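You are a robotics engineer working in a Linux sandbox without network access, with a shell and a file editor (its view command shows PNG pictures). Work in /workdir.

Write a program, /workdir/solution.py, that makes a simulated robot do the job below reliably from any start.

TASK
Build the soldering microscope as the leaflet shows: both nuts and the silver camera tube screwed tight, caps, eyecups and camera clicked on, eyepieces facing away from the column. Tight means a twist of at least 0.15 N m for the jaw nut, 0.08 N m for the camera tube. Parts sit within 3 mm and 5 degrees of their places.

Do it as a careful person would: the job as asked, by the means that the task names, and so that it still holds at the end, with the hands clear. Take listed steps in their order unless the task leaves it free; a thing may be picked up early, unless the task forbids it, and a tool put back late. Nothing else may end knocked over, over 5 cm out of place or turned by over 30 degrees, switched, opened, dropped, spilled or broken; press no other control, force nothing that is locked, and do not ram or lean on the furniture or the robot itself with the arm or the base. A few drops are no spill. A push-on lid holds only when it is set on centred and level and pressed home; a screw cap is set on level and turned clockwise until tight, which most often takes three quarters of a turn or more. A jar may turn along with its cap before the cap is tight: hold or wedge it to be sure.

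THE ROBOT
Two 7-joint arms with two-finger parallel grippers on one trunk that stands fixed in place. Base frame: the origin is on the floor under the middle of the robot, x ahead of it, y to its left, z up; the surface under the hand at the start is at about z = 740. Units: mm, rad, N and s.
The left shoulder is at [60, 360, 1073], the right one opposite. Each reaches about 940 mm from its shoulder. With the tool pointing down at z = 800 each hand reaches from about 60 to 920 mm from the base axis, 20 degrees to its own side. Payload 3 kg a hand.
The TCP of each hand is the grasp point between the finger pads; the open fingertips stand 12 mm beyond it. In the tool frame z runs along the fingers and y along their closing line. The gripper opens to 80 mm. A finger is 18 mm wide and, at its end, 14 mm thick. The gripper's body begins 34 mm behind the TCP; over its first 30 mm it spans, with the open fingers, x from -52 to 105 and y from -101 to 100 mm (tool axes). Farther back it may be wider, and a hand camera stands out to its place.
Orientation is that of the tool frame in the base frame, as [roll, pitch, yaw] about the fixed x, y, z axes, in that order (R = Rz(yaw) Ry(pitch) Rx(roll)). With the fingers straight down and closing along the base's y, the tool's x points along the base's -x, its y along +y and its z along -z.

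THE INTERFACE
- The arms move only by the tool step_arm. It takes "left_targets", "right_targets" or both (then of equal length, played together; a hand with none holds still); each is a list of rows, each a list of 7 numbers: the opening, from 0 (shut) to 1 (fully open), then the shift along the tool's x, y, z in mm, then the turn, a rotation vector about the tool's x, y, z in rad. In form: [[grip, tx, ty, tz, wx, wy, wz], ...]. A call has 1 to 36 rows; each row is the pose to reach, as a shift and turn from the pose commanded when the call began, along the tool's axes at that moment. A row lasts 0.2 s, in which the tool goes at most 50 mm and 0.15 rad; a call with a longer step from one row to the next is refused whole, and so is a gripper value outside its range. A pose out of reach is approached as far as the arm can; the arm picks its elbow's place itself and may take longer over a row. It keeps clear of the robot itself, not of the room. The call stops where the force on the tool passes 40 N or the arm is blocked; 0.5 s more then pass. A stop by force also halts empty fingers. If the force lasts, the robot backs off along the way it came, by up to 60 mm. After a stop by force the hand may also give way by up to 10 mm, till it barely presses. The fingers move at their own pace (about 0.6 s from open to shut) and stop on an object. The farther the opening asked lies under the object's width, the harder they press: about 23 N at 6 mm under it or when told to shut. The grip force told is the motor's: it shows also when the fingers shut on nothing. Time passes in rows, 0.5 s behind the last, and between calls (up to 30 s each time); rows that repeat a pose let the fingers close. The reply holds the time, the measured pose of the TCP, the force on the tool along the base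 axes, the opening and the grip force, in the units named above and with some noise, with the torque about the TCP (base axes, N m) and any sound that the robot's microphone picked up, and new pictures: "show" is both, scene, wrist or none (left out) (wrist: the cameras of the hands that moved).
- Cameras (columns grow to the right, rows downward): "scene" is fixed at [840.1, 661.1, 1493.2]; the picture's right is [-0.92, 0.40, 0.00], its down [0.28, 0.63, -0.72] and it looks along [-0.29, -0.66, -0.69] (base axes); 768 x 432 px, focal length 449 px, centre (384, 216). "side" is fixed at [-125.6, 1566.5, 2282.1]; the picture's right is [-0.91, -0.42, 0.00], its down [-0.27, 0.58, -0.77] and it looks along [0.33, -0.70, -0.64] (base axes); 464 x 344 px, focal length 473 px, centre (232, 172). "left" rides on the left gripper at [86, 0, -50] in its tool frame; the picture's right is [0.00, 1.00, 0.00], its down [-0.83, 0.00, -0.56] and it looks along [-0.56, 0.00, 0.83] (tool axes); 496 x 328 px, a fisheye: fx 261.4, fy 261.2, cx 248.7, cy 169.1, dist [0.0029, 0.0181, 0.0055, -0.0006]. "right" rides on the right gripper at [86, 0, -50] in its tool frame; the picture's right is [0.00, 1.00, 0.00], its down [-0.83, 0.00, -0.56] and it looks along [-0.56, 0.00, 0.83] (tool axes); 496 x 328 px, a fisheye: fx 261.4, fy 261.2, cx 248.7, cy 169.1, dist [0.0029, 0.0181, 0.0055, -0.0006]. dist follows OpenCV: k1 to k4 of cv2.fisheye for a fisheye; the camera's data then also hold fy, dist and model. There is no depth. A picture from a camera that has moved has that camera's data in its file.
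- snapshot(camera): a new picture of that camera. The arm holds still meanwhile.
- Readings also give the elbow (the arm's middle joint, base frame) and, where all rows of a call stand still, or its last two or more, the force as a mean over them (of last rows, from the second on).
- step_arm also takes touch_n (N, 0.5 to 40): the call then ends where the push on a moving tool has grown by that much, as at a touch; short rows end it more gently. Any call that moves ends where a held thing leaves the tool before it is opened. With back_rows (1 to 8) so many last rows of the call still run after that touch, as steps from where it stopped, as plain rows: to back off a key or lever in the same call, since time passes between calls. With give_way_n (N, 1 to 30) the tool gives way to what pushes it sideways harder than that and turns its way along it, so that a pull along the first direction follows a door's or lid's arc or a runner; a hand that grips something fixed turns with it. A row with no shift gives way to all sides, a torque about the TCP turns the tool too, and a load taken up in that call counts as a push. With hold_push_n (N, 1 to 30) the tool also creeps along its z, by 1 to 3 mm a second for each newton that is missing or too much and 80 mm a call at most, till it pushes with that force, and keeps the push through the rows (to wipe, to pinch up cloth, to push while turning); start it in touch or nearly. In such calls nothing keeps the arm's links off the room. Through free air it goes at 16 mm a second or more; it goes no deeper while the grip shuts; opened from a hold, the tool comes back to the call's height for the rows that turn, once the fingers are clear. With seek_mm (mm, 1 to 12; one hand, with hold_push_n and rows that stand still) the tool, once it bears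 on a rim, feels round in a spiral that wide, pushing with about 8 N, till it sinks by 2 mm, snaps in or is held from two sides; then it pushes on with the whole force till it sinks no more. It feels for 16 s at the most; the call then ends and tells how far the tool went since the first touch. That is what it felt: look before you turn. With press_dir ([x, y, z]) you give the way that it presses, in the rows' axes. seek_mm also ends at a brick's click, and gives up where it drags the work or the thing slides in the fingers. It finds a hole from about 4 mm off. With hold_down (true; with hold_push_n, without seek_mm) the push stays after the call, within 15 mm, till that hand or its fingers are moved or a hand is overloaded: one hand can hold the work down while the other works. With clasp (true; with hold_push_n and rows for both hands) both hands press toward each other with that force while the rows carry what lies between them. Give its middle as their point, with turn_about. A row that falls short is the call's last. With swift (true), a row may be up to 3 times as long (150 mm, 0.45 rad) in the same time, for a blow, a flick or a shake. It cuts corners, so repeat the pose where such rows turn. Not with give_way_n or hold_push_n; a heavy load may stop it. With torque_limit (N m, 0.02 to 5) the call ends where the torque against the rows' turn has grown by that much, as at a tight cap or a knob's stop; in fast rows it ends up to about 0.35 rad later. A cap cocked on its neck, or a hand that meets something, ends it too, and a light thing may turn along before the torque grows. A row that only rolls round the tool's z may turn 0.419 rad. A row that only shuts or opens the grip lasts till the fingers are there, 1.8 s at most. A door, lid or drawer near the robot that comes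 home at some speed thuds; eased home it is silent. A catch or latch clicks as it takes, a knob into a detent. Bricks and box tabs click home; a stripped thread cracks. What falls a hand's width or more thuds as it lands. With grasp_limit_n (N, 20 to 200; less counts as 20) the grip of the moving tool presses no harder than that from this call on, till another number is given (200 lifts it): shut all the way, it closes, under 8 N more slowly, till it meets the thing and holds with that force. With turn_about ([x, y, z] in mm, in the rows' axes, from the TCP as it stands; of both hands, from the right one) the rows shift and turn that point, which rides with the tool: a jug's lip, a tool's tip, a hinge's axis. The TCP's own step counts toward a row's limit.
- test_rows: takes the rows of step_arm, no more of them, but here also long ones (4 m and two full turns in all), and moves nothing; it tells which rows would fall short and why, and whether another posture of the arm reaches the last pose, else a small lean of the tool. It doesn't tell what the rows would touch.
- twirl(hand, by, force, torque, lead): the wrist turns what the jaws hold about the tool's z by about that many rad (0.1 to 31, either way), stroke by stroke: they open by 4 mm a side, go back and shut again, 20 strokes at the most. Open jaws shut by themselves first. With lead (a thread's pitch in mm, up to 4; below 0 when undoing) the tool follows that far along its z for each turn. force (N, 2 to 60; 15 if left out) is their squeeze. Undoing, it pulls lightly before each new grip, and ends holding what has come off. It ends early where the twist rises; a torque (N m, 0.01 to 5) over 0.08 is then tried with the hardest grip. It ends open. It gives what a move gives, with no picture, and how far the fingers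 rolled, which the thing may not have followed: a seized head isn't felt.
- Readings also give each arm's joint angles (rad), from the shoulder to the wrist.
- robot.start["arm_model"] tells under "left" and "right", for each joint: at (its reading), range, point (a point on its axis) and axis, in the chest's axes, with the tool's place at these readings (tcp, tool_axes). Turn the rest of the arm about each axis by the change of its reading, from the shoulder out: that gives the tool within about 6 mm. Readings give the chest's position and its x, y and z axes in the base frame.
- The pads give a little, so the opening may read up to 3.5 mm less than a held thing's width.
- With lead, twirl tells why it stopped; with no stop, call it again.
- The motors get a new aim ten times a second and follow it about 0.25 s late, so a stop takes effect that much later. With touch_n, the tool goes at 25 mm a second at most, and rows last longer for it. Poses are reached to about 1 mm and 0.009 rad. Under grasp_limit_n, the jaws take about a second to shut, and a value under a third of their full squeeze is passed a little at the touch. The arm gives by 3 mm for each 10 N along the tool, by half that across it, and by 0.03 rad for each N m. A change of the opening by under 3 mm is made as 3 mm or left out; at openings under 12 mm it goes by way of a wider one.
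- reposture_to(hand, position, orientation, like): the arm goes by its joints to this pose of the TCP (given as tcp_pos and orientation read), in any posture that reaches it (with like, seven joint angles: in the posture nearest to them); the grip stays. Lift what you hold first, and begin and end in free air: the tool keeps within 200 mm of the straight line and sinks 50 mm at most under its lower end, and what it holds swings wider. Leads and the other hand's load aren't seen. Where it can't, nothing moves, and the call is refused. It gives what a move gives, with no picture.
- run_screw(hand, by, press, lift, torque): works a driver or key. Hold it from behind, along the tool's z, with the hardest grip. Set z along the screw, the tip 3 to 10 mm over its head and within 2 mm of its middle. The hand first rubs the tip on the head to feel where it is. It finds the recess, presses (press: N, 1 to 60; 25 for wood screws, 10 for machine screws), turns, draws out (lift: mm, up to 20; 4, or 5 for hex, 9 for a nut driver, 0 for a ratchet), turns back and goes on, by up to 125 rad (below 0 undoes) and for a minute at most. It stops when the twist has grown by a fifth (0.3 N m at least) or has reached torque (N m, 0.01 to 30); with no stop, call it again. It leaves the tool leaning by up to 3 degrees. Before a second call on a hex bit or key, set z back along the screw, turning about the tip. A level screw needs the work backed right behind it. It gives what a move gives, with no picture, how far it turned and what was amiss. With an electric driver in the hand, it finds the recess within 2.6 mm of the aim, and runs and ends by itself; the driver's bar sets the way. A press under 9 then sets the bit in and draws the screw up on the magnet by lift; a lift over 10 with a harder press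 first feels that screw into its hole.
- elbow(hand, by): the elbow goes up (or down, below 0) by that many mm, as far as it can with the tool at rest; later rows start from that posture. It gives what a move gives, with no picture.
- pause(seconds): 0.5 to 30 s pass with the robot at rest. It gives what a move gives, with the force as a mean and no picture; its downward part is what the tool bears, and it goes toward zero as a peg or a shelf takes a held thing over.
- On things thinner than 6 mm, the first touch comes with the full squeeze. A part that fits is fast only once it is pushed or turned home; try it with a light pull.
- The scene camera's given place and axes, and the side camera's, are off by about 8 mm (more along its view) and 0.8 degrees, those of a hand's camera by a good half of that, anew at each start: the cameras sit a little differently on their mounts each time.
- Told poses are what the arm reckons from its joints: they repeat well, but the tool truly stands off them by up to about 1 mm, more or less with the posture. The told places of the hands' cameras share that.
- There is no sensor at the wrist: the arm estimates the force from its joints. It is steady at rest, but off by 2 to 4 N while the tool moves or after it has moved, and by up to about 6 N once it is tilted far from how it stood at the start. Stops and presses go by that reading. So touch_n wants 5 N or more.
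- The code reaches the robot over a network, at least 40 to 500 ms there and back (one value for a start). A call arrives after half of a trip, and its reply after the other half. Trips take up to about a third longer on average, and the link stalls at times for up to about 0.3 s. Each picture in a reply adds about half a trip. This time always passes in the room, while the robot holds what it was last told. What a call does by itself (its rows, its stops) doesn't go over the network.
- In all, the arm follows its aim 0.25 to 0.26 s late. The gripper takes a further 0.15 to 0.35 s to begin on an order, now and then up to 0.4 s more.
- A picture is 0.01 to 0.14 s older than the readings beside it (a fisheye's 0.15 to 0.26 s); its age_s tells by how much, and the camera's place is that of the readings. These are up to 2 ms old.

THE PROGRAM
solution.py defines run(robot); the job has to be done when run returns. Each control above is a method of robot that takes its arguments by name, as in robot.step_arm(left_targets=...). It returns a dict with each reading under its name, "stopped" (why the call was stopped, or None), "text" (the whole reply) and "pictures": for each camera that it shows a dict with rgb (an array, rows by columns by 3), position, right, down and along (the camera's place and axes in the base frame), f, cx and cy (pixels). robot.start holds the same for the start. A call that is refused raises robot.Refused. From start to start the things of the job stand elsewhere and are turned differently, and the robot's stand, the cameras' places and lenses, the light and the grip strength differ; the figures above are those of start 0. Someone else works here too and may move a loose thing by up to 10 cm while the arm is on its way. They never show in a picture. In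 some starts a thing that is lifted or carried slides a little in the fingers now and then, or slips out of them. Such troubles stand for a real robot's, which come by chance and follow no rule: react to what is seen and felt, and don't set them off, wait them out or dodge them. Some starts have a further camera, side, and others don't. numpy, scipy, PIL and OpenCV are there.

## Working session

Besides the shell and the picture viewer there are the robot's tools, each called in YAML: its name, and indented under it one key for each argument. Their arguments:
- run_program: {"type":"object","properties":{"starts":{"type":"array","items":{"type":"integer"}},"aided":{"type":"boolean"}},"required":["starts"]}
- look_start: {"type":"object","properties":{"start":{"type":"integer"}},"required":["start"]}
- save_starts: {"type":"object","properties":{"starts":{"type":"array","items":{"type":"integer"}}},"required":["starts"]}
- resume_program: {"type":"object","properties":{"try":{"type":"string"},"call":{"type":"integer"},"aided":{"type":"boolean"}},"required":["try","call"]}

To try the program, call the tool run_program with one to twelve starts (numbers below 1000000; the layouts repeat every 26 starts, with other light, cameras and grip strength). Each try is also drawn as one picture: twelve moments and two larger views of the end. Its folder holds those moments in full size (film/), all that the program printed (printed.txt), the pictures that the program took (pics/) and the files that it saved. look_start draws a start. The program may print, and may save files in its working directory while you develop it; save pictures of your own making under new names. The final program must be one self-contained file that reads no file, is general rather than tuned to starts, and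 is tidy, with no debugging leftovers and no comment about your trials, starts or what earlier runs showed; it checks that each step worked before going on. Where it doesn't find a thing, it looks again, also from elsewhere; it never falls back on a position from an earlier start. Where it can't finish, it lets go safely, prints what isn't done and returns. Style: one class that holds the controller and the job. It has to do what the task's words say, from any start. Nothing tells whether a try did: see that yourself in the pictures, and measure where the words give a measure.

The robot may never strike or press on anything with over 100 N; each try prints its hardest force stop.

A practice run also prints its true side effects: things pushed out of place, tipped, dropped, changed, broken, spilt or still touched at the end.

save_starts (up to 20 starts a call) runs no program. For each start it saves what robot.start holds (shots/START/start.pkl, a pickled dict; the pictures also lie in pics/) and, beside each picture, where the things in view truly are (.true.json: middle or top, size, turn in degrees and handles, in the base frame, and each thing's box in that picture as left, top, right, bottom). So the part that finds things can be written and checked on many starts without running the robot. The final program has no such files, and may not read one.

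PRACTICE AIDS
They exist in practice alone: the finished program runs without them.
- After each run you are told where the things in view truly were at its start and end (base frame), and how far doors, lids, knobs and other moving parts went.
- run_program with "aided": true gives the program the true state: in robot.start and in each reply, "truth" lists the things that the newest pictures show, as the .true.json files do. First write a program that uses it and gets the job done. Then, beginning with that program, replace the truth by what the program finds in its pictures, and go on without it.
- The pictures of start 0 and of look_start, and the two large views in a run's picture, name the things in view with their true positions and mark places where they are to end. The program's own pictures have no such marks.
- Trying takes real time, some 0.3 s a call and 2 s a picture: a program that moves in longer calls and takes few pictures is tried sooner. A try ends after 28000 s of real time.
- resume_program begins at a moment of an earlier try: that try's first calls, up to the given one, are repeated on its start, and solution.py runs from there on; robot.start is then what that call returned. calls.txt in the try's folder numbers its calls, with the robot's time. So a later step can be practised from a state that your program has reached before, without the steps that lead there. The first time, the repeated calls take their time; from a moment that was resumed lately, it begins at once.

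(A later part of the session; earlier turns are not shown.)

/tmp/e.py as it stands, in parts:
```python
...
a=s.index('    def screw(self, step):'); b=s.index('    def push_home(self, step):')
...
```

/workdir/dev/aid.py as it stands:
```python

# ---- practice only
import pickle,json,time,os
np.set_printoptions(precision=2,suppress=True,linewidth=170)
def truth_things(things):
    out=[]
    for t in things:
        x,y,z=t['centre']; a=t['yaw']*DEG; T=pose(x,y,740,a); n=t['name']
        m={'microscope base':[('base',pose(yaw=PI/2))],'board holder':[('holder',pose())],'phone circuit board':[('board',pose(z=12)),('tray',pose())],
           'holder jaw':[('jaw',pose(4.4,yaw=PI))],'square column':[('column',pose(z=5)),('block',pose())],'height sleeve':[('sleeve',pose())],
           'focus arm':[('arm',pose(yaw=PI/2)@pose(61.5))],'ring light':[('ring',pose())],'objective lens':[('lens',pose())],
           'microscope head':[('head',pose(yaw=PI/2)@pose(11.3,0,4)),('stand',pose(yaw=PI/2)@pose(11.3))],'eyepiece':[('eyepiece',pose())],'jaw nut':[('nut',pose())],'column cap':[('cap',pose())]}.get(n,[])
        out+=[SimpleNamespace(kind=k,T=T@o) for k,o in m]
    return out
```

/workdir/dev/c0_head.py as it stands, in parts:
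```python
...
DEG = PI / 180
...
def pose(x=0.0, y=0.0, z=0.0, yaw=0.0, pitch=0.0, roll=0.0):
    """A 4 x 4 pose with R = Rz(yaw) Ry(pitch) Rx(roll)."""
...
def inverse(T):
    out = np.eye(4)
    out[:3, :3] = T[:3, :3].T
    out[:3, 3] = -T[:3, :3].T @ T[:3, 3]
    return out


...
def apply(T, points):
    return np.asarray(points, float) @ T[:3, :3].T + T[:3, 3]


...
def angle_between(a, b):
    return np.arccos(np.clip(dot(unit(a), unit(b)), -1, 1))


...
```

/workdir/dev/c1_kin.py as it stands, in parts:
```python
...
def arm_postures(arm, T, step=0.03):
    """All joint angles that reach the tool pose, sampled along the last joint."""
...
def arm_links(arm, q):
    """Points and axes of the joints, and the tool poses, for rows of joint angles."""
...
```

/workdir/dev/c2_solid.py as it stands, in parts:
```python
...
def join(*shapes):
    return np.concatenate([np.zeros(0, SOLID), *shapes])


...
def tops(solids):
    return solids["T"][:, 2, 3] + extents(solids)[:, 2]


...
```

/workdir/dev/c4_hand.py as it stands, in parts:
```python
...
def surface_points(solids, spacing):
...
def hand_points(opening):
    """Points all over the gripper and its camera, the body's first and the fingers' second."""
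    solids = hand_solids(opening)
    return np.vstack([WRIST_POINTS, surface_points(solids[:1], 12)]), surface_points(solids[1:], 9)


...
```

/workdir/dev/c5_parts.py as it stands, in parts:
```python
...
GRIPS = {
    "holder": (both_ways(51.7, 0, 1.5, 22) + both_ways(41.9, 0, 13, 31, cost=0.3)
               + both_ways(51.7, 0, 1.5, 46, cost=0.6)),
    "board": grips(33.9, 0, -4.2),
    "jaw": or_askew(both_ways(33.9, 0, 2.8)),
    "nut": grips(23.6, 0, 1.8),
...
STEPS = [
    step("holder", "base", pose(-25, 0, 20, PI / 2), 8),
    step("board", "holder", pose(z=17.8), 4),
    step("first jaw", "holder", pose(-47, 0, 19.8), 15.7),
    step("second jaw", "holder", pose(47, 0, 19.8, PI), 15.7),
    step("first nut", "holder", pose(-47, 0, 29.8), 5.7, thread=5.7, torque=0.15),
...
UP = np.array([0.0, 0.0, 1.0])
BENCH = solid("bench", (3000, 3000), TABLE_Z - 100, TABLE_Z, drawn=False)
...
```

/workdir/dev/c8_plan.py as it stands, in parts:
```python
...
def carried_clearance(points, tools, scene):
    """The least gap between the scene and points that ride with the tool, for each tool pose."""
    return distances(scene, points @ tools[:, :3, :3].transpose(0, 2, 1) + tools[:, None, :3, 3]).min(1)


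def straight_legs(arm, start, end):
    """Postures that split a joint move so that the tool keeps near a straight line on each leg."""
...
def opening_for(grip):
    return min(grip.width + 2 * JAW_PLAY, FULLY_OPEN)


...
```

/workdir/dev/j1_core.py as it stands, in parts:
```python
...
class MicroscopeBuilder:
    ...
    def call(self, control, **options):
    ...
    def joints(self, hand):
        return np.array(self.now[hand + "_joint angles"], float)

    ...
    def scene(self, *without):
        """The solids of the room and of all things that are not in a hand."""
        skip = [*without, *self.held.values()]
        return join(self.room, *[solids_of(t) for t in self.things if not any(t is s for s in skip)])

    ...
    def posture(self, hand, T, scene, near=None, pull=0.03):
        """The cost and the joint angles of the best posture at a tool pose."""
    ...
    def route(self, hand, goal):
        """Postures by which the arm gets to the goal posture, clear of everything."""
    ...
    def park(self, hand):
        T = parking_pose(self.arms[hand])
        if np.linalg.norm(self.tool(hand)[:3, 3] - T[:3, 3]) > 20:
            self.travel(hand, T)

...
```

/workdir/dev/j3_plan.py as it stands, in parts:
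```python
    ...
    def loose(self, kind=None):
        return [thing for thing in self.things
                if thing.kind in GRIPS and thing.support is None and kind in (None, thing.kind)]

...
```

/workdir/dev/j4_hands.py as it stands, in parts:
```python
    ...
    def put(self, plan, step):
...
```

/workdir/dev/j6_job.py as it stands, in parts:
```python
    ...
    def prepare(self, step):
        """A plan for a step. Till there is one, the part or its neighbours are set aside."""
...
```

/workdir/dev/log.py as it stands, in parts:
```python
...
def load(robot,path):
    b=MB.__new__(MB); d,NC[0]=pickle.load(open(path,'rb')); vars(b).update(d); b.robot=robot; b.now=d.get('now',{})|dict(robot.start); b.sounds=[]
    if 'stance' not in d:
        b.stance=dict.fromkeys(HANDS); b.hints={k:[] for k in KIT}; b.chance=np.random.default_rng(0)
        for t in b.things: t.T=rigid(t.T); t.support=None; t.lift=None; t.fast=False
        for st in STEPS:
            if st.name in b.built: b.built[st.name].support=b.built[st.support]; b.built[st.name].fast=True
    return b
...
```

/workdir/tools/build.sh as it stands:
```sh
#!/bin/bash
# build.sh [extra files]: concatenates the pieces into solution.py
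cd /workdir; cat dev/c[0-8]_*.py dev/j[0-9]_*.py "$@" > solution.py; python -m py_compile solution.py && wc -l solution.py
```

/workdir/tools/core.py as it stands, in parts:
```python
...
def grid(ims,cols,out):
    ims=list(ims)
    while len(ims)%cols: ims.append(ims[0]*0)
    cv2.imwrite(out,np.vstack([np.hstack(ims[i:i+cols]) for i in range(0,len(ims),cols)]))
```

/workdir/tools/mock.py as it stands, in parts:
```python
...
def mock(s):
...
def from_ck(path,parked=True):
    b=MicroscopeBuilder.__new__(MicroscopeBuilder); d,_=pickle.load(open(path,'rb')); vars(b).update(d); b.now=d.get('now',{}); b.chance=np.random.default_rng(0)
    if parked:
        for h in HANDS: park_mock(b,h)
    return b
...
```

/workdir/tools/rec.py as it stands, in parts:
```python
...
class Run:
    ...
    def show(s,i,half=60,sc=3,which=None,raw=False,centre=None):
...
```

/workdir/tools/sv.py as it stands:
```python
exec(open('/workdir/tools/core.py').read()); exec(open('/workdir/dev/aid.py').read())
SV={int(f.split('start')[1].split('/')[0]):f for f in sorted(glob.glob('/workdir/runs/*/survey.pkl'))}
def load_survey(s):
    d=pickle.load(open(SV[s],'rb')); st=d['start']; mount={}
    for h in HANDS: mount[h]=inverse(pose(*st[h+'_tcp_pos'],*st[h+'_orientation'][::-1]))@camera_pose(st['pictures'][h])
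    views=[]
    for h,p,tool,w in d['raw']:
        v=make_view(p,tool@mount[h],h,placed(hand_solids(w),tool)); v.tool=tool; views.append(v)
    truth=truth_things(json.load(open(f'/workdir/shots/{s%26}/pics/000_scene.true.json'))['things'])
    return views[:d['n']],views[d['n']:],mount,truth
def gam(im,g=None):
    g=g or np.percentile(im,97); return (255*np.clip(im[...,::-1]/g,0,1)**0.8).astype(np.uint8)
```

```bash
cd /workdir; export OMP_NUM_THREADS=1 OPENBLAS_NUM_THREADS=1; cat > tools/held.py <<'E'
exec(open('/workdir/tools/sv.py').read())
NAME={'holder':('board holder',[0,0,17.75]),'board':('phone circuit board',[0,0,2]),'jaw':('holder jaw',[4.2,0,5]),'nut':('jaw nut',[0,0,7]),'column':('square column',[0,0,100]),'sleeve':('height sleeve',[0,0,35]),'arm':('focus arm',[-62.5,0,29]),'cap':('column cap',[0,0,8]),'ring':('ring light',[0,0,18.5]),'lens':('objective lens',[0,0,14.5]),'head':('microscope head',[-11.3,0,62]),'eyepiece':('eyepiece',[0,0,23.5])}
for n in sys.argv[1:]:
  for d in sorted(glob.glob(f'/workdir/runs/{n}*')):
    TR=pickle.load(open(d+'/truth.pkl','rb')); out=[]; last=None
    for c,truth,things,tools in TR:
        truth=truth['things'] if isinstance(truth,dict) else truth
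        for k,T,h,ih in things:
            if h and k in NAME:
                P=tools[h]@ih; p=apply(P,NAME[k][1]); ts=[t for t in truth if t['name']==NAME[k][0]]
                if ts:
                    t=min(ts,key=lambda t:np.linalg.norm(t['centre']-p)); e=(t['centre']-p)
                    if np.linalg.norm(e)>2.6 or t['tilt']>2 and k!='eyepiece':
                        s=f"{k} {(e@tools[h][:3,:3]).round().astype(int)} t{t['tilt']}/{angle_between(P[:3,2],UP)/DEG:.0f}"
                        if last is None or last[0]!=k or np.linalg.norm(e-last[1])>1.8 or c-last[2]>12: out.append(f'#{c} '+s)
                        last=(k,e,c)
    print(d.split('/')[-1],'; '.join(out)[:900])
E
python tools/held.py 028
```

```text
028_start10 #98 board [-1 -1  3] t0/0; #493 sleeve [-3  0  1] t0/0; #512 sleeve [-3  0  1] t0/0; #531 sleeve [-2  0  1] t0/0
028_start11 #154 jaw [ 2  0 -2] t0/3
028_start12 #75 holder [0 0 2] t5/0; #154 jaw [0 0 1] t3/0; #502 sleeve [-3  0  2] t0/0; #521 sleeve [-3  0  1] t0/0
028_start13 #331 nut [ 1 -2  1] t0/0; #454 column [ 3 -2  0] t0/1; #483 sleeve [-1 -2  2] t0/0
028_start14 #476 sleeve [-3 -1 -1] t0/0; #497 sleeve [-3 -1 -1] t0/0; #517 sleeve [-3 -1 -1] t0/0; #538 sleeve [-2 -1  0] t0/0
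028_start16 #471 sleeve [-3  0  1] t0/0; #548 sleeve [-3  0  1] t0/0; #584 sleeve [-2  1  2] t0/0
028_start17 #167 jaw [0 0 3] t3/0; #633 arm [-4 -1 11] t11/0; #665 cap [ 1 -1  0] t4/1
028_start18 
```

```bash
cd /workdir; grep -B9 -A2 -m1 "jaw is not in" runs/028_start16/trace.txt | cut -c1-170; grep -E -A12 "^  #159 " runs/028_start17/trace.txt | cut -c1-150; grep -E -A8 "^  #633 " runs/028_start17/trace.txt | cut -c1-150;  grep -E -B5 -A2 "^  #100 " runs/028_start10/trace.txt | cut -c1-150
```

```text
* pick jaw [561.6  384.2  739.77] left -15 [ 0.   0.  16.8] 0.0 0.8 1.0
  #147 repos r [] p=[ 329.8 -370.4 1300.2] F=[0.  0.9 0.4] Tz=0.01 w=43.5 g=0.1 t=298.4 
  #148 repos l [] p=[561.8 384.  826.4] F=[ 0.3 -2.1  2.1] Tz=0.27 w=79.9 g=0.1 t=301.6 
  #149 step_ l ['show'] p=[561.7 384.2 826.3] F=[ 0.4 -2.2  1.8] Tz=0.24 w=44.0 g=0.1 t=303.1 
  [45] pick jaw sup 0.59 seen 69 move [-0.45 -0.14 -0.27 -0.    0.    0.4 ] err [0.41 0.51 0.51]
  #150 step_ l ['show'] p=[560.8 384.2 781. ] F=[ 0.1 -0.9  0.5] Tz=0.28 w=44.0 g=0.0 t=304.6 
  [46] pick jaw sup 0.32 seen 131 move [ 0.05  0.08 -0.1  -0.    0.    0.03] err [0.4  0.51 0.5 ]
  #151 step_ l ['touch_n'] p=[561.  384.3 755.7] F=[-0.5 -0.8 -0.2] Tz=0.15 w=44.0 g=0.0 t=306.4 
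  #152 step_ l [] p=[561.1 384.3 755.9] F=[-0.7 -0.9 -0.1] Tz=0.17 w=26.0 g=0.1 t=307.6 
* TROUBLE the jaw is not in the fingers
  #153 step_ l [] p=[561.1 384.3 755.9] F=[-0.7 -0.8 -0.1] Tz=0.15 w=44.0 g=0.2 t=309.0 
  #154 step_ l [] p=[561.4 384.1 771. ] F=[ 1.2 -0.9 -1. ] Tz=0.25 w=44.0 g=0.1 t=310.1 
  #159 step_ l [] p=[770.9 243.2 825.9] F=[ 0.6 -0.3 -0.3] Tz=-0.11 w=33.5 g=29.1 t=343.2 
  #160 step_ l ['show'] p=[771.1 242.8 826.4] F=[ 0.2  0.  -0.5] Tz=-0.02 w=33.5 g=29.0 t=344.4 
  [47] gauge jaw sup 0.34 seen 105 move [-0.15  0.15 -0.1  -0.04  0.79  0.04] err [0.18 0.26 0.18]
  [48] gauge jaw sup 0.41 seen 102 move [-0.39  0.05 -0.57 -0.08  2.    0.1 ] err [0.56 0.26 0.51]
  [49] gauge jaw sup 0.44 seen 93 move [-0.28  0.04 -0.68 -0.09  2.14  0.11] err [0.61 0.26 0.56]
  #161 repos l [] p=[770.3 242.3 899.8] F=[1.2 0.8 0. ] Tz=-0.12 w=33.5 g=28.5 t=345.6 
  #162 repos l [] p=[473.9  80.7 863. ] F=[-0.4 -0.1 -2.1] Tz=-0.03 w=33.5 g=29.0 t=348.4 
  #163 step_ l ['show'] p=[473.7  80.8 863. ] F=[-1.2  0.  -1.9] Tz=-0.1 w=33.5 g=28.7 t=349.6 
  #164 step_ l ['show'] p=[453.4  20.5 861.7] F=[ 0.9 -0.2 -0.7] Tz=0.09 w=33.5 g=28.9 t=351.4 
  #165 step_ l ['show'] p=[528.8  21.  862.3] F=[-0.2  0.  -0.4] Tz=-0.1 w=33.5 g=29.3 t=352.9 
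  #166 step_ l [] p=[473.5  80.8 862.4] F=[ 0.6 -0.9 -0.2] Tz=0.02 w=33.4 g=28.9 t=354.2 
  [50] gauge jaw sup 0.43 seen 323 move [-0.02  0.52  0.04  0.05  0.04 -0.09] err [0.17 0.22 0.17]
  [51] gauge jaw sup 0.44 seen 322 move [-1.11  0.37  1.07  0.08 -0.37 -0.15] err [0.36 0.22 0.35]
  #633 step_ l ['show'] p=[ 584.3   37.5 1061.8] F=[-0.4  0.6 -3.1] Tz=-0.02 w=39.9 g=28.7 t=1208.0 
  #634 step_ l ['show'] p=[ 643.3   93.4 1061.3] F=[ 0.4 -1.1 -4.7] Tz=-0.01 w=39.9 g=29.3 t=1209.8 
  #635 step_ l ['show'] p=[ 644.5  -17.3 1062. ] F=[-0.1 -0.3 -2.8] Tz=0.01 w=39.9 g=28.6 t=1211.4 
  #636 step_ l [] p=[ 583.9   36.6 1061.7] F=[ 0.9 -2.  -2.9] Tz=-0.18 w=39.9 g=28.9 t=1213.4 
  [191] gauge arm sup 0.14 seen 1481 move [-0.1   0.36  0.08 -0.08 -3.05  1.21] err [0.16 0.21 0.16]
  [192] gauge arm sup 0.45 seen 1377 move [  0.48   0.21   0.77   0.27 -10.31   0.14] err [0.24 0.21 0.25]
  [193] gauge arm sup 0.45 seen 1377 move [  0.49   0.22   0.76   0.28 -10.33   0.14] err [0.24 0.21 0.25]
  [194] locate_work column sup 0.25 seen 36 move [ 0.43  1.05  0.12 -0.02 -0.04  0.09] err [0.35 0.42 0.68]
  [195] insert column sup 0.26 seen 36 move [ 0.03  0.06  0.01 -0.   -0.01  0.05] err [0.29 0.32 0.29]
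  [20] gauge board sup 0.55 seen 505 move [-0.17  0.06  0.12  0.03 -0.08  0.05] err [0.16 0.21 0.16]
  [21] gauge board sup 0.55 seen 501 move [-0.63  0.06  0.48  0.05 -0.18  0.05] err [0.29 0.21 0.27]
  [22] gauge board sup 0.55 seen 501 move [-0.65  0.06  0.49  0.04 -0.18  0.05] err [0.29 0.21 0.27]
  [23] locate_work base+holder sup 0.49 seen 1457 move [-0.5   1.33 -0.18  0.1  -0.03  0.02] err [0.24 0.24 0.23]
  [24] insert holder sup 0.40 seen 589 move [ 0.37  0.08 -0.01  0.03 -0.24  0.03] err [0.23 0.23 0.21]
  #100 step_ r ['show'] p=[671.8 -64.6 801.9] F=[-0.7 -0.1 -0.1] Tz=0.07 w=33.4 g=24.1 t=233.4 
  [25] gauge board sup 0.27 seen 141 move [ 0.07 -0.26 -0.    0.08 -0.17  0.  ] err [0.18 0.25 0.18]
  [26] gauge board sup 0.60 seen 171 move [-0.39  0.14  2.78 -0.05 -0.38 -0.04] err [0.41 0.25 0.38]
```

```bash
cd /workdir; export OMP_NUM_THREADS=1 OPENBLAS_NUM_THREADS=1; cat > /tmp/a.py <<'E'
exec(open('/workdir/tools/rec.py').read())
TR=pickle.load(open('/workdir/runs/028_start16/truth.pkl','rb'))
for c,t,_,_ in TR:
    if 140<c<172: print(c,[(x['centre'],x['yaw']) for x in t if 'holder jaw'==x['name'] and x['centre'][1]>100])
r=Run('028_start16'); ims=r.show(46,130,1.4,None,True)
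r=Run('028_start17'); ims+=r.show(49,80,182/80,None,True)+r.show(193,160,182/160,[0],True)
ims=[cv2.resize(i,(364,364)) for i in ims]
grid(ims,4,'/workdir/view/a.png')
E
python /tmp/a.py
```

```text
143 [([564.0, 387.0, 745.0], -123.0)]
144 [([564.0, 387.0, 745.0], -123.0)]
145 [([564.0, 387.0, 745.0], -123.0)]
149 [([564.0, 387.0, 745.0], -123.0)]
150 [([508.0, 392.0, 745.0], -105.0)]
157 [([508.0, 392.0, 745.0], -105.0)]
159 [([508.0, 392.0, 745.0], -105.0)]
161 [([508.0, 392.0, 745.0], -105.0)]
163 [([508.0, 392.0, 745.0], -105.0)]
165 [([508.0, 392.0, 745.0], -105.0)]
166 [([508.0, 392.0, 745.0], -105.0)]
171 [([507.0, 392.0, 815.0], -105.0)]
```

View /workdir/view/a.png

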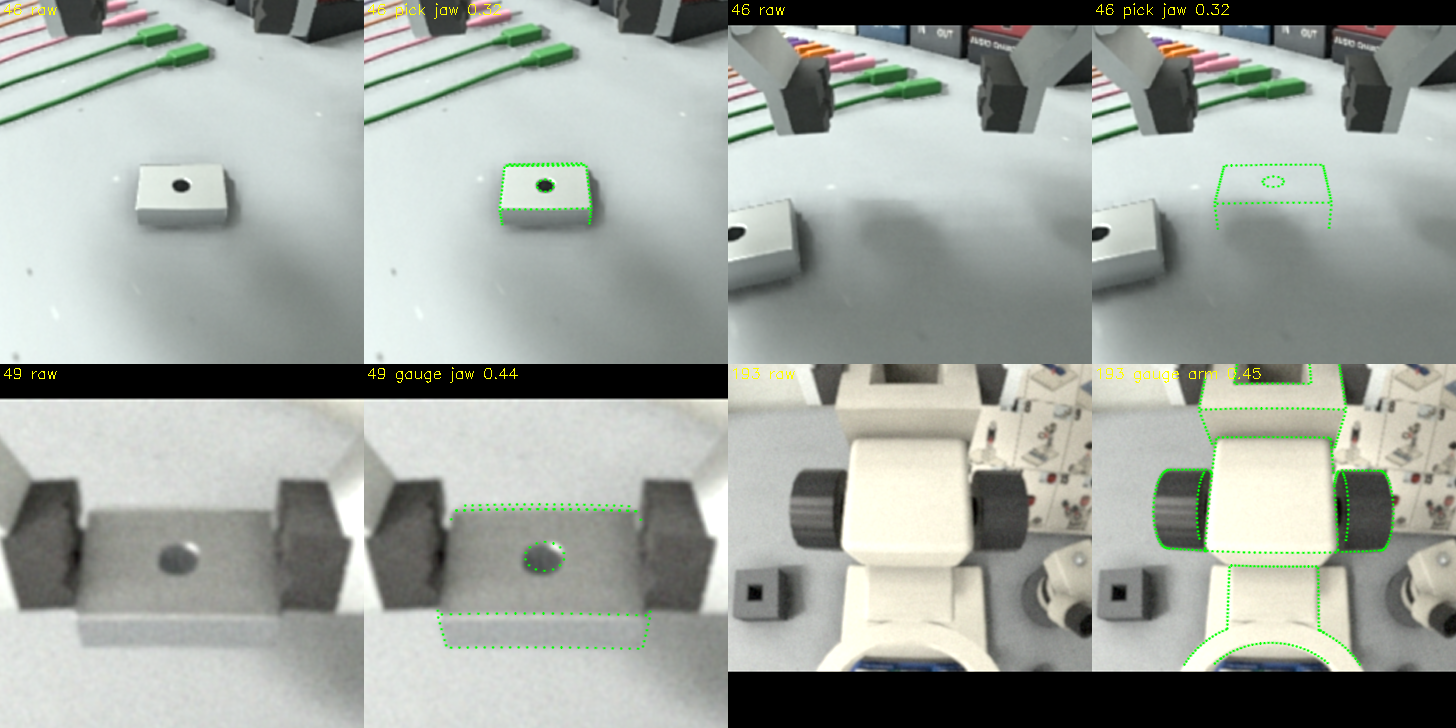

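```bash
cd /workdir; for s in 10 12 14 16; do grep -B4 -m1 "was refused" runs/028_start$s/trace.txt | grep -E "repos|step_|TROU" | cut -c1-90; done; grep -n -i -m3 -B2 -A1 "refus" runs/028_start10/calls.txt | cut -c1-400; sed -n 452,458p runs/028_start10/calls.txt | cut -c1-300; cat tools/mock.py; cat dev/c1_kin.py
```

```text
  #455 step_ l ['show'] p=[851.5 288.2 868.1] F=[-0.4  0.5 -4.7] Tz=-0.01 w=35.8 g=25.4 t=
* TROUBLE reposture_to was refused: it found no way there; nothing moved
  #464 step_ l ['show'] p=[543.9 457.3 867.7] F=[ 0.1 -1.5 -0.8] Tz=0.07 w=35.6 g=35.7 t=8
* TROUBLE reposture_to was refused: it found no way there; nothing moved
  #432 repos l [] p=[747.5 204.  900. ] F=[ 0.8  1.3 -2.4] Tz=-0.22 w=36.1 g=23.5 t=923.0 
* TROUBLE reposture_to was refused: it found no way there; nothing moved
  #449 repos l [] p=[ 847.8   37.6 1079.2] F=[-1.6  2.7 -2.4] Tz=0.31 w=35.4 g=27.0 t=868.
* TROUBLE reposture_to was refused: it found no way there; nothing moved
452 915.0 s step_arm
453 916.3 s step_arm
454 917.3 s step_arm
455 918.6 s step_arm
456 919.9 s reposture_to
457 921.1 s step_arm
458 922.9 s step_arm
exec(open('/workdir/tools/sv.py').read())
exec(compile(''.join(open(f).read() for f in sorted(glob.glob('/workdir/dev/j[0-9]_*.py'))),'jobs','exec'))
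MicroscopeBuilder.note=lambda *a:None
def mock(s):
    f=f'/tmp/mock{s}.pkl'
    if s not in SV:
        return from_ck(sorted(f for k in (s,s+26,s+52,s+78) for f in glob.glob(f'/workdir/runs/*_start{k}/ck_holder.pkl')+glob.glob(f'/workdir/runs/*_start{k}/ck_make_room.pkl'))[-1])
    d=pickle.load(open(SV[s],'rb')); b=MicroscopeBuilder(SimpleNamespace(start=d['start'],Refused=KeyError))
    if os.path.exists(f):
        b.things,b.built,b.room,b.bounds,b.mount,b.hints=pickle.load(open(f,'rb'))
    else:
        V,C,m,tr=load_survey(s); b.overview=lambda stray=0:list(V)
        def lf(h,*a):
            k=[i for i,v in enumerate(C) if v.hand==h]
            if not k: return []
            v=C.pop(k[0]); v.T=v.tool@b.mount[h]; return [v]
        b.look_from=lf
        t0=time.time(); b.survey(); print('survey',s,round(time.time()-t0),{k:np.round(b.hints[k])[:,:2].tolist() if b.hints[k] else [] for k in KIT if b.missing(k)})
        for t in b.things:
            ts=[u for u in tr if u.kind==t.kind]
            if ts:
                u=min(ts,key=lambda u:np.linalg.norm(u.T[:3,3]-t.T[:3,3])); e=np.linalg.norm(u.T[:2,3]-t.T[:2,3]); n=KIT[t.kind].turns if t.kind in KIT else 0
                a=wrap(heading(t.T)-heading(u.T),2*PI/n)/DEG if n else 0
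                if e>2.5 or abs(a)>3: print('   off',t.kind,round(e,1),round(a))
        for u in tr:
            if u.kind in KIT and b.missing(u.kind) and all(np.linalg.norm(u.T[:2,3]-t.T[:2,3])>15 for t in b.things): b.add(u.kind,u.T)
        if b.missing('tube'):
            it=max(b.candidates('tube',V,b.bounds,{}),key=lambda i:i.support-1*(s==4 and i.T[0,3]<845)); b.add('tube',it.T@KIT['tube'].rest)
        pickle.dump((b.things,b.built,b.room,b.bounds,b.mount,b.hints),open(f,'wb'))
    for h in HANDS: park_mock(b,h)
    return b
def from_ck(path,parked=True):
    b=MicroscopeBuilder.__new__(MicroscopeBuilder); d,_=pickle.load(open(path,'rb')); vars(b).update(d); b.now=d.get('now',{}); b.chance=np.random.default_rng(0)
    if parked:
        for h in HANDS: park_mock(b,h)
    return b
def park_mock(b,h):
    T=parking_pose(b.arms[h]); b.now[h+'_joint angles']=b.arms[h].at; b.now[h+'_joint angles']=b.posture(h,T,BENCH)[1]; b.now[h+'_grip_width']=50
    b.now[h+'_tcp_pos']=T[:3,3]; b.now[h+'_orientation']=Rotation.from_matrix(T[:3,:3]).as_euler('xyz')

# ---------------------------------------------------------------- arm kinematics

def read_arm(model, chest):
    """The joint axes and the tool of one arm in the base frame."""
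    return SimpleNamespace(at=np.array(model["at"]), limits=np.array(model["range"]),
                           point=np.add(model["point"], chest), axis=unit(model["axis"]),
                           tool=frame(model["tool_axes"], np.add(model["tcp"], chest)))


def turn_matrices(axis, angles):
    K = np.cross(np.eye(3), axis)
    angles = np.asarray(angles)[..., None, None]
    return np.eye(3) + np.sin(angles) * K + (1 - np.cos(angles)) * (K @ K)


def rotate(R, v):
    return (R @ np.asarray(v)[..., None])[..., 0]


def turn_between(axis, a, b):
    """The angle about the axis that takes a to b."""
    return np.arctan2(np.cross(a, b) @ axis, dot(a, b) - (a @ axis) * (b @ axis))


def two_turns(first, second, a, b, sign):
    """Angles with turn(first) turn(second) a = b, or nan where there are none."""
    k = first @ second
    alpha = (k * (a @ second) - b @ first) / (k * k - 1)
    beta = (k * (b @ first) - a @ second) / (k * k - 1)
    square = (dot(a, a) - alpha ** 2 - beta ** 2 - 2 * alpha * beta * k) / (1 - k * k)
    gamma = sign * np.sqrt(np.where(square >= 0, square, np.nan))
    mid = alpha[:, None] * first + beta[:, None] * second + gamma[:, None] * np.cross(first, second)
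    return turn_between(first, mid, b), turn_between(second, a, mid)


def arm_postures(arm, T, step=0.03):
    """All joint angles that reach the tool pose, sampled along the last joint."""
    axis, shoulder, wrist = arm.axis, arm.point[0], arm.point[4]
    G = T @ inverse(arm.tool)
    a7 = np.arange(*arm.limits[6], step) - arm.at[6]
    back7 = turn_matrices(axis[6], -a7)
    R6 = G[:3, :3] @ back7
    wrist_now = apply(G, rotate(back7, wrist - arm.point[6]) + arm.point[6])
    u, v = wrist - arm.point[3], shoulder - arm.point[3]
    u, v = u - axis[3] * (u @ axis[3]), v - axis[3] * (v @ axis[3])
    cosine = (u @ u + v @ v - dot(wrist_now - shoulder, wrist_now - shoulder)) / (
        2 * np.linalg.norm(u) * np.linalg.norm(v))
    near = np.flatnonzero(abs(cosine) < 1)
    pick = np.tile(near, 4)
    signs = np.repeat([[1, 1], [1, -1], [-1, 1], [-1, -1]], len(near), axis=0)
    folded = turn_between(axis[3], u, v)
    a4 = folded - np.sign(folded) * np.arccos(cosine[pick])
    R4 = turn_matrices(axis[3], a4)
    before = rotate(R6[pick].transpose(0, 2, 1), shoulder - wrist_now[pick])
    after = rotate(R4.transpose(0, 2, 1), shoulder - arm.point[3]) + arm.point[3] - wrist
    a5, a6 = two_turns(axis[4], axis[5], before, after, signs[:, 0])
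    R3 = R6[pick] @ (R4 @ turn_matrices(axis[4], a5) @ turn_matrices(axis[5], a6)).transpose(0, 2, 1)
    a1, a2 = two_turns(axis[0], axis[1], np.tile(axis[2], (len(pick), 1)), R3 @ axis[2], signs[:, 1])
    rest = (turn_matrices(axis[0], a1) @ turn_matrices(axis[1], a2)).transpose(0, 2, 1) @ R3
    a3 = turn_between(axis[2], axis[1], rest @ axis[1])
    q = np.stack([a1, a2, a3, a4, a5, a6, a7[pick]], 1) + arm.at
    q = arm.limits.mean(1) + wrap(q - arm.limits.mean(1))
    return q[((q > arm.limits[:, 0]) & (q < arm.limits[:, 1])).all(1)]


def arm_links(arm, q):
    """Points and axes of the joints, and the tool poses, for rows of joint angles."""
    q = np.atleast_2d(q)
    R, t = np.tile(np.eye(3), (len(q), 1, 1)), np.zeros((len(q), 3))
    points, axes = [], []
    for j in range(7):
        points.append(R @ arm.point[j] + t)
        axes.append(R @ arm.axis[j])
        R = R @ turn_matrices(arm.axis[j], q[:, j] - arm.at[j])
        t = points[-1] - R @ arm.point[j]
    tools = np.tile(np.eye(4), (len(q), 1, 1))
    tools[:, :3, :3] = R @ arm.tool[:3, :3]
    tools[:, :3, 3] = R @ arm.tool[:3, 3] + t
    return np.stack(points, 1), np.stack(axes, 1), tools
```

```bash
cd /workdir; export OMP_NUM_THREADS=1 OPENBLAS_NUM_THREADS=1; cat > /tmp/a.py <<'E'
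exec(open('/workdir/tools/mock.py').read())
def setq(b,h,q):
    T=arm_links(b.arms[h],q)[2][0]; b.now[h+'_joint angles']=q; b.now[h+'_tcp_pos']=T[:3,3]; b.now[h+'_orientation']=Rotation.from_matrix(T[:3,:3]).as_euler('xyz')
for s in (10,12,14,16,11,13):
    b=from_ck(f'/workdir/runs/028_start{s}/ck_sleeve.pkl'); st=STEPS[7]
    p=b.prepare(st); h=p.take.hand; arm=b.arms[h]
    setq(b,h,p.take.q); b.held[h]=p.thing; p.thing.in_hand=inverse(p.take.grip.T)
    print(s,'start',p.take.q,p.take.high[:3,3].round(),p.take.high[:3,2])
    q=p.take.q
    for via in b.route(h,p.put.q):
        for leg in straight_legs(arm,q,via):
            sh=np.linspace(0,1,21)[:,None]; P=arm_links(arm,q+sh*(leg-q))[2]; path=P[:,:3,3]
            print('    ',leg,path[-1].round(),P[-1,:3,2],'bulge',np.linalg.norm(path-path[0]-sh*(path[-1]-path[0]),axis=1).max().round(),'sink',(min(path[0,2],path[-1,2])-path[:,2].min()).round()); q=leg
print(arm.limits.T)
E
python /tmp/a.py
```

```text
10 start [0.04 0.85 0.01 1.51 2.26 0.58 0.61] [853. 287. 868.] [ 0.81 -0.47 -0.34]
     [ 0.62  0.67 -0.09  1.38 -1.71  0.44 -1.19] [ 782.  -71. 1067.] [ 0.94 -0.06 -0.34] bulge 35.0 sink 0.0
12 start [ 0.12  0.62  0.01  1.91 -0.85  1.62 -0.47] [544. 457. 868.] [-0.47  0.81 -0.34]
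     [0.05 0.62 0.29 1.26 1.13 1.11 1.42] [ 777.   21. 1170.] [ 0.05 -0.94 -0.35] bulge 126.0 sink 14.0
     [0.04 0.71 0.31 1.35 1.18 1.04 1.24] [ 777.   21. 1067.] [ 0.05 -0.94 -0.35] bulge 2.0 sink 0.0
14 start [-0.02  0.69  0.1   1.82  1.8   0.9   0.64] [749. 205. 868.] [ 0.47 -0.81 -0.34]
     [ 0.07  0.62 -0.01  1.85  1.81  0.94  0.7 ] [749. 205. 900.] [ 0.47 -0.81 -0.34] bulge 1.0 sink 0.0
     [ 0.36  0.66  0.01  1.38 -1.88  0.33 -1.13] [ 835.   47. 1067.] [ 0.94 -0.03 -0.34] bulge 101.0 sink 20.0
16 start [0.14 1.17 0.21 1.   1.36 0.88 1.09] [849.  38. 868.] [ 0.24 -0.91 -0.34]
     [0.21 0.83 0.06 1.11 1.34 0.97 1.36] [ 849.   38. 1080.] [ 0.24 -0.91 -0.34] bulge 7.0 sink 0.0
     [ 0.32  0.6   0.16  1.47 -0.23  0.89  0.16] [740.  43. 992.] [ 0.22 -0.01 -0.98] bulge 32.0 sink 1.0
     [ 0.44  0.38  0.27  1.83 -1.8   0.8  -1.04] [ 678.  -38. 1066.] [ 0.93  0.1  -0.34] bulge 28.0 sink 0.0
11 start [-0.06  0.89  0.03  1.45  1.1   1.51  0.76] [704. 197. 868.] [-0.24 -0.91 -0.34]
     [-0.13  0.68  0.12  1.52  1.05  1.56  0.91] [704. 197. 990.] [-0.24 -0.91 -0.34] bulge 3.0 sink 0.0
     [0.08 0.77 0.15 1.22 1.21 1.21 1.24] [ 798.   60. 1065.] [ 0.01 -0.94 -0.35] bulge 9.0 sink 0.0
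13 start [ 0.87  0.78  0.09  1.67 -1.87  0.95 -0.74] [ 579. -177.  868.] [ 0.94 -0.   -0.34]
     [ 1.    0.55 -0.08  1.74 -1.68  0.84 -0.92] [ 579. -177.  990.] [ 0.94 -0.   -0.34] bulge 2.0 sink 0.0
     [ 0.61  0.46 -0.    1.69 -1.75  0.67 -1.07] [ 725.  -28. 1067.] [ 0.94  0.1  -0.34] bulge 9.0 sink 0.0
[[-2.86 -1.73 -2.86  0.1  -2.86 -0.58 -3.65]
 [ 2.86  1.73  2.86  3.04  2.86  3.12  2.08]]
```

```bash
cd /workdir; cat > dev/r1.py <<'E'
def run(robot):
    b=MB(robot); h='left'; arm=b.arms[h]; b.park('right')
    def go(q,tag):
        q=np.array(q); T=arm_links(arm,q)[2][0]
        try:
            r=b.call('reposture_to',hand=h,position=T[:3,3].tolist(),orientation=Rotation.from_matrix(T[:3,:3]).as_euler('xyz').tolist(),like=q.tolist()); print(tag,'ok',T[:3,3].round(),b.joints(h)-q,r['stopped'],r['clock']); return True
        except RuntimeError as e: print(tag,'REFUSED',T[:3,3].round(),str(e)[25:]); return False
    home=b.joints(h); up=np.array([0,-.3,0,0,0,0,0])
    for n,(a,c) in enumerate([([0.04,0.85,0.01,1.51,2.26,0.58,0.61],[0.62,0.67,-0.09,1.38,-1.71,0.44,-1.19]),([0.12,0.62,0.01,1.91,-0.85,1.62,-0.47],[0.05,0.62,0.29,1.26,1.13,1.11,1.42]),([0.07,0.62,-0.01,1.85,1.81,0.94,0.7],[0.36,0.66,0.01,1.38,-1.88,0.33,-1.13])]):
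        a,c=a+up,c+up
        for s in (0.5,1): go(home+s*(a-home),f'{n} to')
        if not go(c,f'{n} direct'):
            for s in (.75,.5,.25):
                if go(a+s*(c-a),f'{n} share {s}'): break
            go(c,f'{n} rest')
        q=b.joints(h); go((q+home)/2,'back'); go(home,'back')
E
tools/build.sh dev/aid.py dev/log.py dev/r1.py
```

```text
2110 solution.py
```

run_program:
  starts: [10]
  aided: true

```text
start 10: the program ran to its end; ended at 41 s after 16 calls; force stops 0; side effects: none; picture: runs/029_start10/film.png
truly, at the start (base frame, mm): microscope base middle [697.0, -65.0, 775.0], turned -94.0 degrees; board holder middle [627.0, 145.0, 758.0], turned -77.0 degrees; phone circuit board middle [498.0, 117.0, 754.0], turned -92.0 degrees; holder jaw middle [520.0, 192.0, 745.0], turned -115.0 degrees; holder jaw middle [546.0, 332.0, 745.0], turned 69.0 degrees; square column middle [779.0, 111.0, 845.0], turned -108.0 degrees; height sleeve middle [852.0, 288.0, 775.0], turned 130.0 degrees; focus arm middle [730.0, 260.0, 769.0], turned -179.0 degrees; ring light middle [832.0, -348.0, 758.0], turned -170.0 degrees; objective lens middle [486.0, -355.0, 754.0], turned -99.0 degrees; microscope head middle [689.0, -276.0, 806.0], turned -106.0 degrees; eyepiece middle [527.0, -84.0, 763.0], turned -30.0 degrees; eyepiece middle [703.0, -383.0, 763.0], turned 160.0 degrees; jaw nut middle [462.0, -45.0, 747.0], turned -97.0 degrees; jaw nut middle [519.0, 48.0, 747.0], turned 33.0 degrees; column cap middle [853.0, 196.0, 748.0], turned -126.0 degrees
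truly, at the end (base frame, mm): microscope base middle [697.0, -65.0, 775.0], turned -94.0 degrees; board holder middle [627.0, 145.0, 758.0], turned -77.0 degrees; phone circuit board middle [498.0, 117.0, 754.0], turned -92.0 degrees; holder jaw middle [520.0, 192.0, 745.0], turned -115.0 degrees; holder jaw middle [546.0, 332.0, 745.0], turned 69.0 degrees; square column middle [779.0, 111.0, 845.0], turned -108.0 degrees; height sleeve middle [852.0, 288.0, 775.0], turned 130.0 degrees; focus arm middle [730.0, 260.0, 769.0], turned -179.0 degrees; ring light middle [832.0, -348.0, 758.0], turned -170.0 degrees; objective lens middle [486.0, -355.0, 754.0], turned -99.0 degrees; microscope head middle [689.0, -276.0, 806.0], turned -106.0 degrees; eyepiece middle [527.0, -84.0, 763.0], turned -30.0 degrees; eyepiece middle [703.0, -383.0, 763.0], turned 160.0 degrees; jaw nut middle [462.0, -45.0, 747.0], turned -97.0 degrees; jaw nut middle [519.0, 48.0, 747.0], turned 33.0 degrees; column cap middle [853.0, 196.0, 748.0], turned -126.0 degrees
0 to ok [ 729.  142. 1107.] [-0.03  0.    0.04 -0.   -0.01 -0.    0.01] None 4.3
0 to ok [ 878.  290. 1110.] [-0.02  0.    0.02  0.   -0.01  0.   -0.01] None 6.6
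0 direct ok [ 752.  -50. 1313.] [ 0.03  0.   -0.04 -0.    0.01 -0.01  0.  ] None 12.8
back ok [ 723.  110. 1192.] [ 0.06  0.   -0.06  0.    0.02 -0.01 -0.  ] None 14.8
back ok [ 562.  173. 1059.] [ 0.19  0.   -0.19  0.   -0.   -0.    0.01] None 16.8
1 to ok [ 575.  308. 1013.] [ 0.01 -0.   -0.02  0.    0.   -0.   -0.  ] None 18.2
1 to ok [ 584.  451. 1019.] [ 0.05 -0.   -0.05  0.01  0.01 -0.01 -0.01] None 19.6
1 direct ok [ 717.   27. 1382.] [ 0.03 -0.   -0.04 -0.    0.01  0.01  0.  ] None 23.1
back ok [ 655.   72. 1193.] [-0.02 -0.    0.02  0.01 -0.   -0.01 -0.  ] None 24.7
back ok [ 562.  173. 1059.] [-0.09 -0.    0.09  0.01  0.   -0.01 -0.01] None 26.3
2 to ok [ 640.  138. 1072.] [-0.09  0.    0.09  0.   -0.01 -0.01  0.01] None 28.5
2 to ok [ 768.  205. 1112.] [-0.04  0.    0.05  0.   -0.01 -0.01 -0.  ] None 30.5
2 direct ok [ 802.   57. 1313.] [ 0.03  0.   -0.04 -0.    0.01 -0.01  0.  ] None 36.3
back ok [ 746.  157. 1206.] [-0.01  0.    0.02  0.   -0.01  0.    0.01] None 38.4
back ok [ 562.  173. 1059.] [ 0.02  0.   -0.02  0.   -0.01 -0.    0.  ] None 40.6
```

```bash
cd /workdir; cat > dev/r1.py <<'E'
def run(robot):
    b=load(robot,'/workdir/runs/028_start10/ck_sleeve.pkl'); h='left'; arm=b.arms[h]
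    def go(q,tag):
        q=np.array(q); T=arm_links(arm,q)[2][0]
        try:
            r=b.call('reposture_to',hand=h,position=T[:3,3].tolist(),orientation=Rotation.from_matrix(T[:3,:3]).as_euler('xyz').tolist(),like=q.tolist()); print(tag,'ok',T[:3,3].round(),T[:3,2].round(1),r['stopped'],r['clock']); return True
        except RuntimeError as e: print(tag,'REFUSED',T[:3,3].round(),T[:3,2].round(1)); return False
    a=b.joints(h); c=np.array([0.62,0.67,-0.09,1.38,-1.71,0.44,-1.19]); up=np.array([0,-.3,0,0,0,0,0]); print(a)
    for s in (1,.8,.6,.4,.3,.2,.1):
        if go(a+s*(c-a),f'share {s}'): go(a,'  back'); break
    go(a+up,'up')
    for s in (1,.8,.6,.4,.3,.2,.1):
        if go(a+up+s*(c-a),f'up share {s}'): go(a+up,'  back'); break
    for s in np.linspace(0,1,11)[1:]: go(a+up+s*(c-a),f'steps {s:.1f}')
    go(c,'down')
E
tools/build.sh dev/aid.py dev/log.py dev/r1.py
```

```text
2109 solution.py
```

resume_program:
  try: "028_start10"
  call: 455
  aided: true

```text
start 10: the program ran to its end; ended at 954 s after 22 calls; force stops 0; side effects: ms sleeve is still touched; picture: runs/030_start10/film.png
truly, at the start (base frame, mm): microscope base middle [697.0, -65.0, 775.0], turned -94.0 degrees; board holder middle [627.0, 145.0, 758.0], turned -77.0 degrees; phone circuit board middle [498.0, 117.0, 754.0], turned -92.0 degrees; holder jaw middle [520.0, 192.0, 745.0], turned -115.0 degrees; holder jaw middle [546.0, 332.0, 745.0], turned 69.0 degrees; square column middle [779.0, 111.0, 845.0], turned -108.0 degrees; height sleeve middle [852.0, 288.0, 775.0], turned 130.0 degrees; focus arm middle [730.0, 260.0, 769.0], turned -179.0 degrees; ring light middle [832.0, -348.0, 758.0], turned -170.0 degrees; objective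 lens middle [486.0, -355.0, 754.0], turned -99.0 degrees; microscope head middle [689.0, -276.0, 806.0], turned -106.0 degrees; eyepiece middle [527.0, -84.0, 763.0], turned -30.0 degrees; eyepiece middle [703.0, -383.0, 763.0], turned 160.0 degrees; jaw nut middle [462.0, -45.0, 747.0], turned -97.0 degrees; jaw nut middle [519.0, 48.0, 747.0], turned 33.0 degrees; column cap middle [853.0, 196.0, 748.0], turned -126.0 degrees
truly, at the end (base frame, mm): microscope base middle [697.0, -65.0, 775.0], turned -94.0 degrees; board holder middle [672.0, -63.0, 778.0], turned 86.0 degrees; phone circuit board middle [672.0, -63.0, 780.0], turned -94.0 degrees; holder jaw middle [676.0, -19.0, 785.0], turned 86.0 degrees; holder jaw middle [669.0, -105.0, 785.0], turned -93.0 degrees; square column middle [782.0, -70.0, 860.0], turned -94.0 degrees; height sleeve middle [781.0, -71.0, 1041.0], turned 156.0 degrees; focus arm middle [730.0, 260.0, 769.0], turned -179.0 degrees; ring light middle [832.0, -348.0, 758.0], turned -170.0 degrees; objective lens middle [486.0, -355.0, 754.0], turned -99.0 degrees; microscope head middle [689.0, -276.0, 806.0], turned -106.0 degrees; eyepiece middle [472.0, -101.0, 763.0], turned -32.0 degrees; eyepiece middle [703.0, -383.0, 763.0], turned 160.0 degrees; jaw nut middle [675.0, -16.0, 797.0], turned -111.0 degrees; jaw nut middle [669.0, -110.0, 797.0], turned -84.0 degrees; column cap middle [853.0, 196.0, 748.0], turned -126.0 degrees
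[0.03 0.84 0.02 1.51 2.26 0.58 0.6 ]
share 1 REFUSED [ 781.  -71. 1065.] [ 0.9 -0.1 -0.3]
share 0.8 REFUSED [ 811.   13. 1011.] [ 0.7  0.1 -0.7]
share 0.6 REFUSED [822.  87. 957.] [ 0.5 -0.1 -0.9]
share 0.4 ok [827. 148. 914.] [ 0.4 -0.4 -0.8] None 923.1
  back ok [852. 289. 868.] [ 0.8 -0.5 -0.3] None 927.2
up ok [ 877.  289. 1111.] [ 0.9 -0.5 -0.1] None 929.3
up share 1 REFUSED [ 752.  -50. 1313.] [ 1.  -0.1 -0.1]
up share 0.8 REFUSED [ 794.   21. 1258.] [ 0.9 -0.  -0.5]
up share 0.6 REFUSED [ 821.   88. 1201.] [ 0.7 -0.2 -0.7]
up share 0.4 ok [ 838.  145. 1156.] [ 0.6 -0.5 -0.7] None 934.6
  back ok [ 877.  289. 1111.] [ 0.9 -0.5 -0.1] None 938.7
steps 0.1 ok [ 867.  244. 1120.] [ 0.8 -0.6 -0.2] None 940.1
steps 0.2 ok [ 857.  207. 1129.] [ 0.7 -0.6 -0.4] None 941.6
steps 0.3 ok [ 847.  175. 1141.] [ 0.6 -0.6 -0.6] None 943.0
steps 0.4 ok [ 838.  145. 1156.] [ 0.6 -0.5 -0.7] None 944.5
steps 0.5 ok [ 830.  117. 1177.] [ 0.6 -0.3 -0.7] None 945.9
steps 0.6 ok [ 821.   88. 1201.] [ 0.7 -0.2 -0.7] None 947.3
steps 0.7 ok [ 809.   56. 1229.] [ 0.8 -0.1 -0.6] None 948.7
steps 0.8 ok [ 794.   21. 1258.] [ 0.9 -0.  -0.5] None 950.0
steps 0.9 ok [ 775.  -14. 1286.] [ 1.  -0.  -0.3] None 951.4
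steps 1.0 ok [ 752.  -50. 1313.] [ 1.  -0.1 -0.1] None 952.8
down ok [ 781.  -71. 1065.] [ 0.9 -0.1 -0.3] None 954.2
```

```bash
cd /workdir; export OMP_NUM_THREADS=1 OPENBLAS_NUM_THREADS=1; cat > tools/top.py <<'E'
def top(b,out,extra=None,sc=1.0):
    im=np.full((int(800*sc),int(1250*sc),3),255,np.uint8)
    def px(p): return np.round(np.c_[650-p[:,1],1000-p[:,0]]*sc).astype(np.int32)
    S=b.scene()[1:]
    for s in S[np.argsort(tops(S))]:
        P=surface_points(s[None],max(6,s['half'].max()/6)); c=tuple(int(x) for x in np.clip(s['colour'][::-1]*140,0,255))
        H=cv2.convexHull(px(P)); cv2.fillConvexPoly(im,H,c); cv2.polylines(im,[H],True,(0,0,0))
    for t in b.things: cv2.putText(im,t.kind,tuple(px(t.T[None,:3,3])[0].tolist()),0,0.45,(0,0,255))
    if extra is not None:
        for p in px(extra): cv2.circle(im,tuple(p.tolist()),1,(255,0,255))
    cv2.imwrite(out,im)
E
cat > /tmp/a.py <<'E'
exec(open('/workdir/tools/mock.py').read()); exec(open('/workdir/tools/top.py').read())
b=from_ck('/workdir/runs/028_start18/ck_second_jaw.pkl'); top(b,'/workdir/view/a.png',sc=0.8)
j=b.loose('jaw')[0]; sc=b.scene(j)
for g in GRIPS['jaw']:
    tool=j.T@pose(yaw=g.skew)@g.T; body,f=hand_points(opening_for(g))
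    n=len(arm_postures(b.arms['left'],tool))
    if n: print(round(g.tilt/DEG),g.skew,tool[:3,2],n,carried_clearance(body,tool[None],sc).round(),np.round(b.posture('left',tool,sc)[0],1),np.round(b.posture('left',tool,BENCH)[0],1))
E
python /tmp/a.py
```

```text
0 0.0 [ 0. -0. -1.] 27 [8.] inf 1.1
-15 0.0 [ 0.25 -0.05 -0.97] 52 [-1.] inf 0.2
-30 0.0 [ 0.49 -0.09 -0.87] 75 [-15.] inf 0.2
0 0.0 [ 0. -0. -1.] 25 [29.] inf 1.3
15 0.0 [ 0.25 -0.05 -0.97] 42 [11.] inf 0.5
30 0.0 [ 0.49 -0.09 -0.87] 48 [-8.] inf 0.5
45 0.0 [ 0.7  -0.13 -0.71] 298 [-9.] inf 0.6
60 0.0 [ 0.85 -0.16 -0.5 ] 117 [-13.] inf 4.4
0 -0.2 [ 0. -0. -1.] 24 [25.] inf 1.0
0 0.2 [ 0. -0. -1.] 25 [-6.] inf 1.1
-15 -0.2 [ 0.24 -0.1  -0.97] 50 [7.] inf 0.2
-15 0.2 [ 0.26  0.   -0.97] 52 [-8.] inf 0.2
-30 -0.2 [ 0.46 -0.19 -0.87] 72 [-1.] inf 0.2
-30 0.2 [ 0.5   0.01 -0.87] 75 [-17.] inf 0.2
0 -0.2 [ 0. -0. -1.] 21 [19.] inf 1.7
0 0.2 [ 0. -0. -1.] 25 [15.] inf 1.3
15 -0.2 [ 0.24 -0.1  -0.97] 29 [14.] inf 0.7
15 0.2 [ 0.26  0.   -0.97] 55 [9.] inf 0.4
30 -0.2 [ 0.46 -0.19 -0.87] 48 [-1.] inf 0.7
30 0.2 [ 0.5   0.01 -0.87] 70 [-6.] inf 0.4
45 -0.2 [ 0.66 -0.26 -0.71] 120 [-6.] inf 0.5
45 0.2 [ 0.71  0.01 -0.71] 284 [-9.] inf 0.5
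60 -0.2 [ 0.8  -0.32 -0.5 ] 269 [-13.] inf 2.0
60 0.2 [ 0.87  0.01 -0.5 ] 211 [-13.] inf 3.2
```

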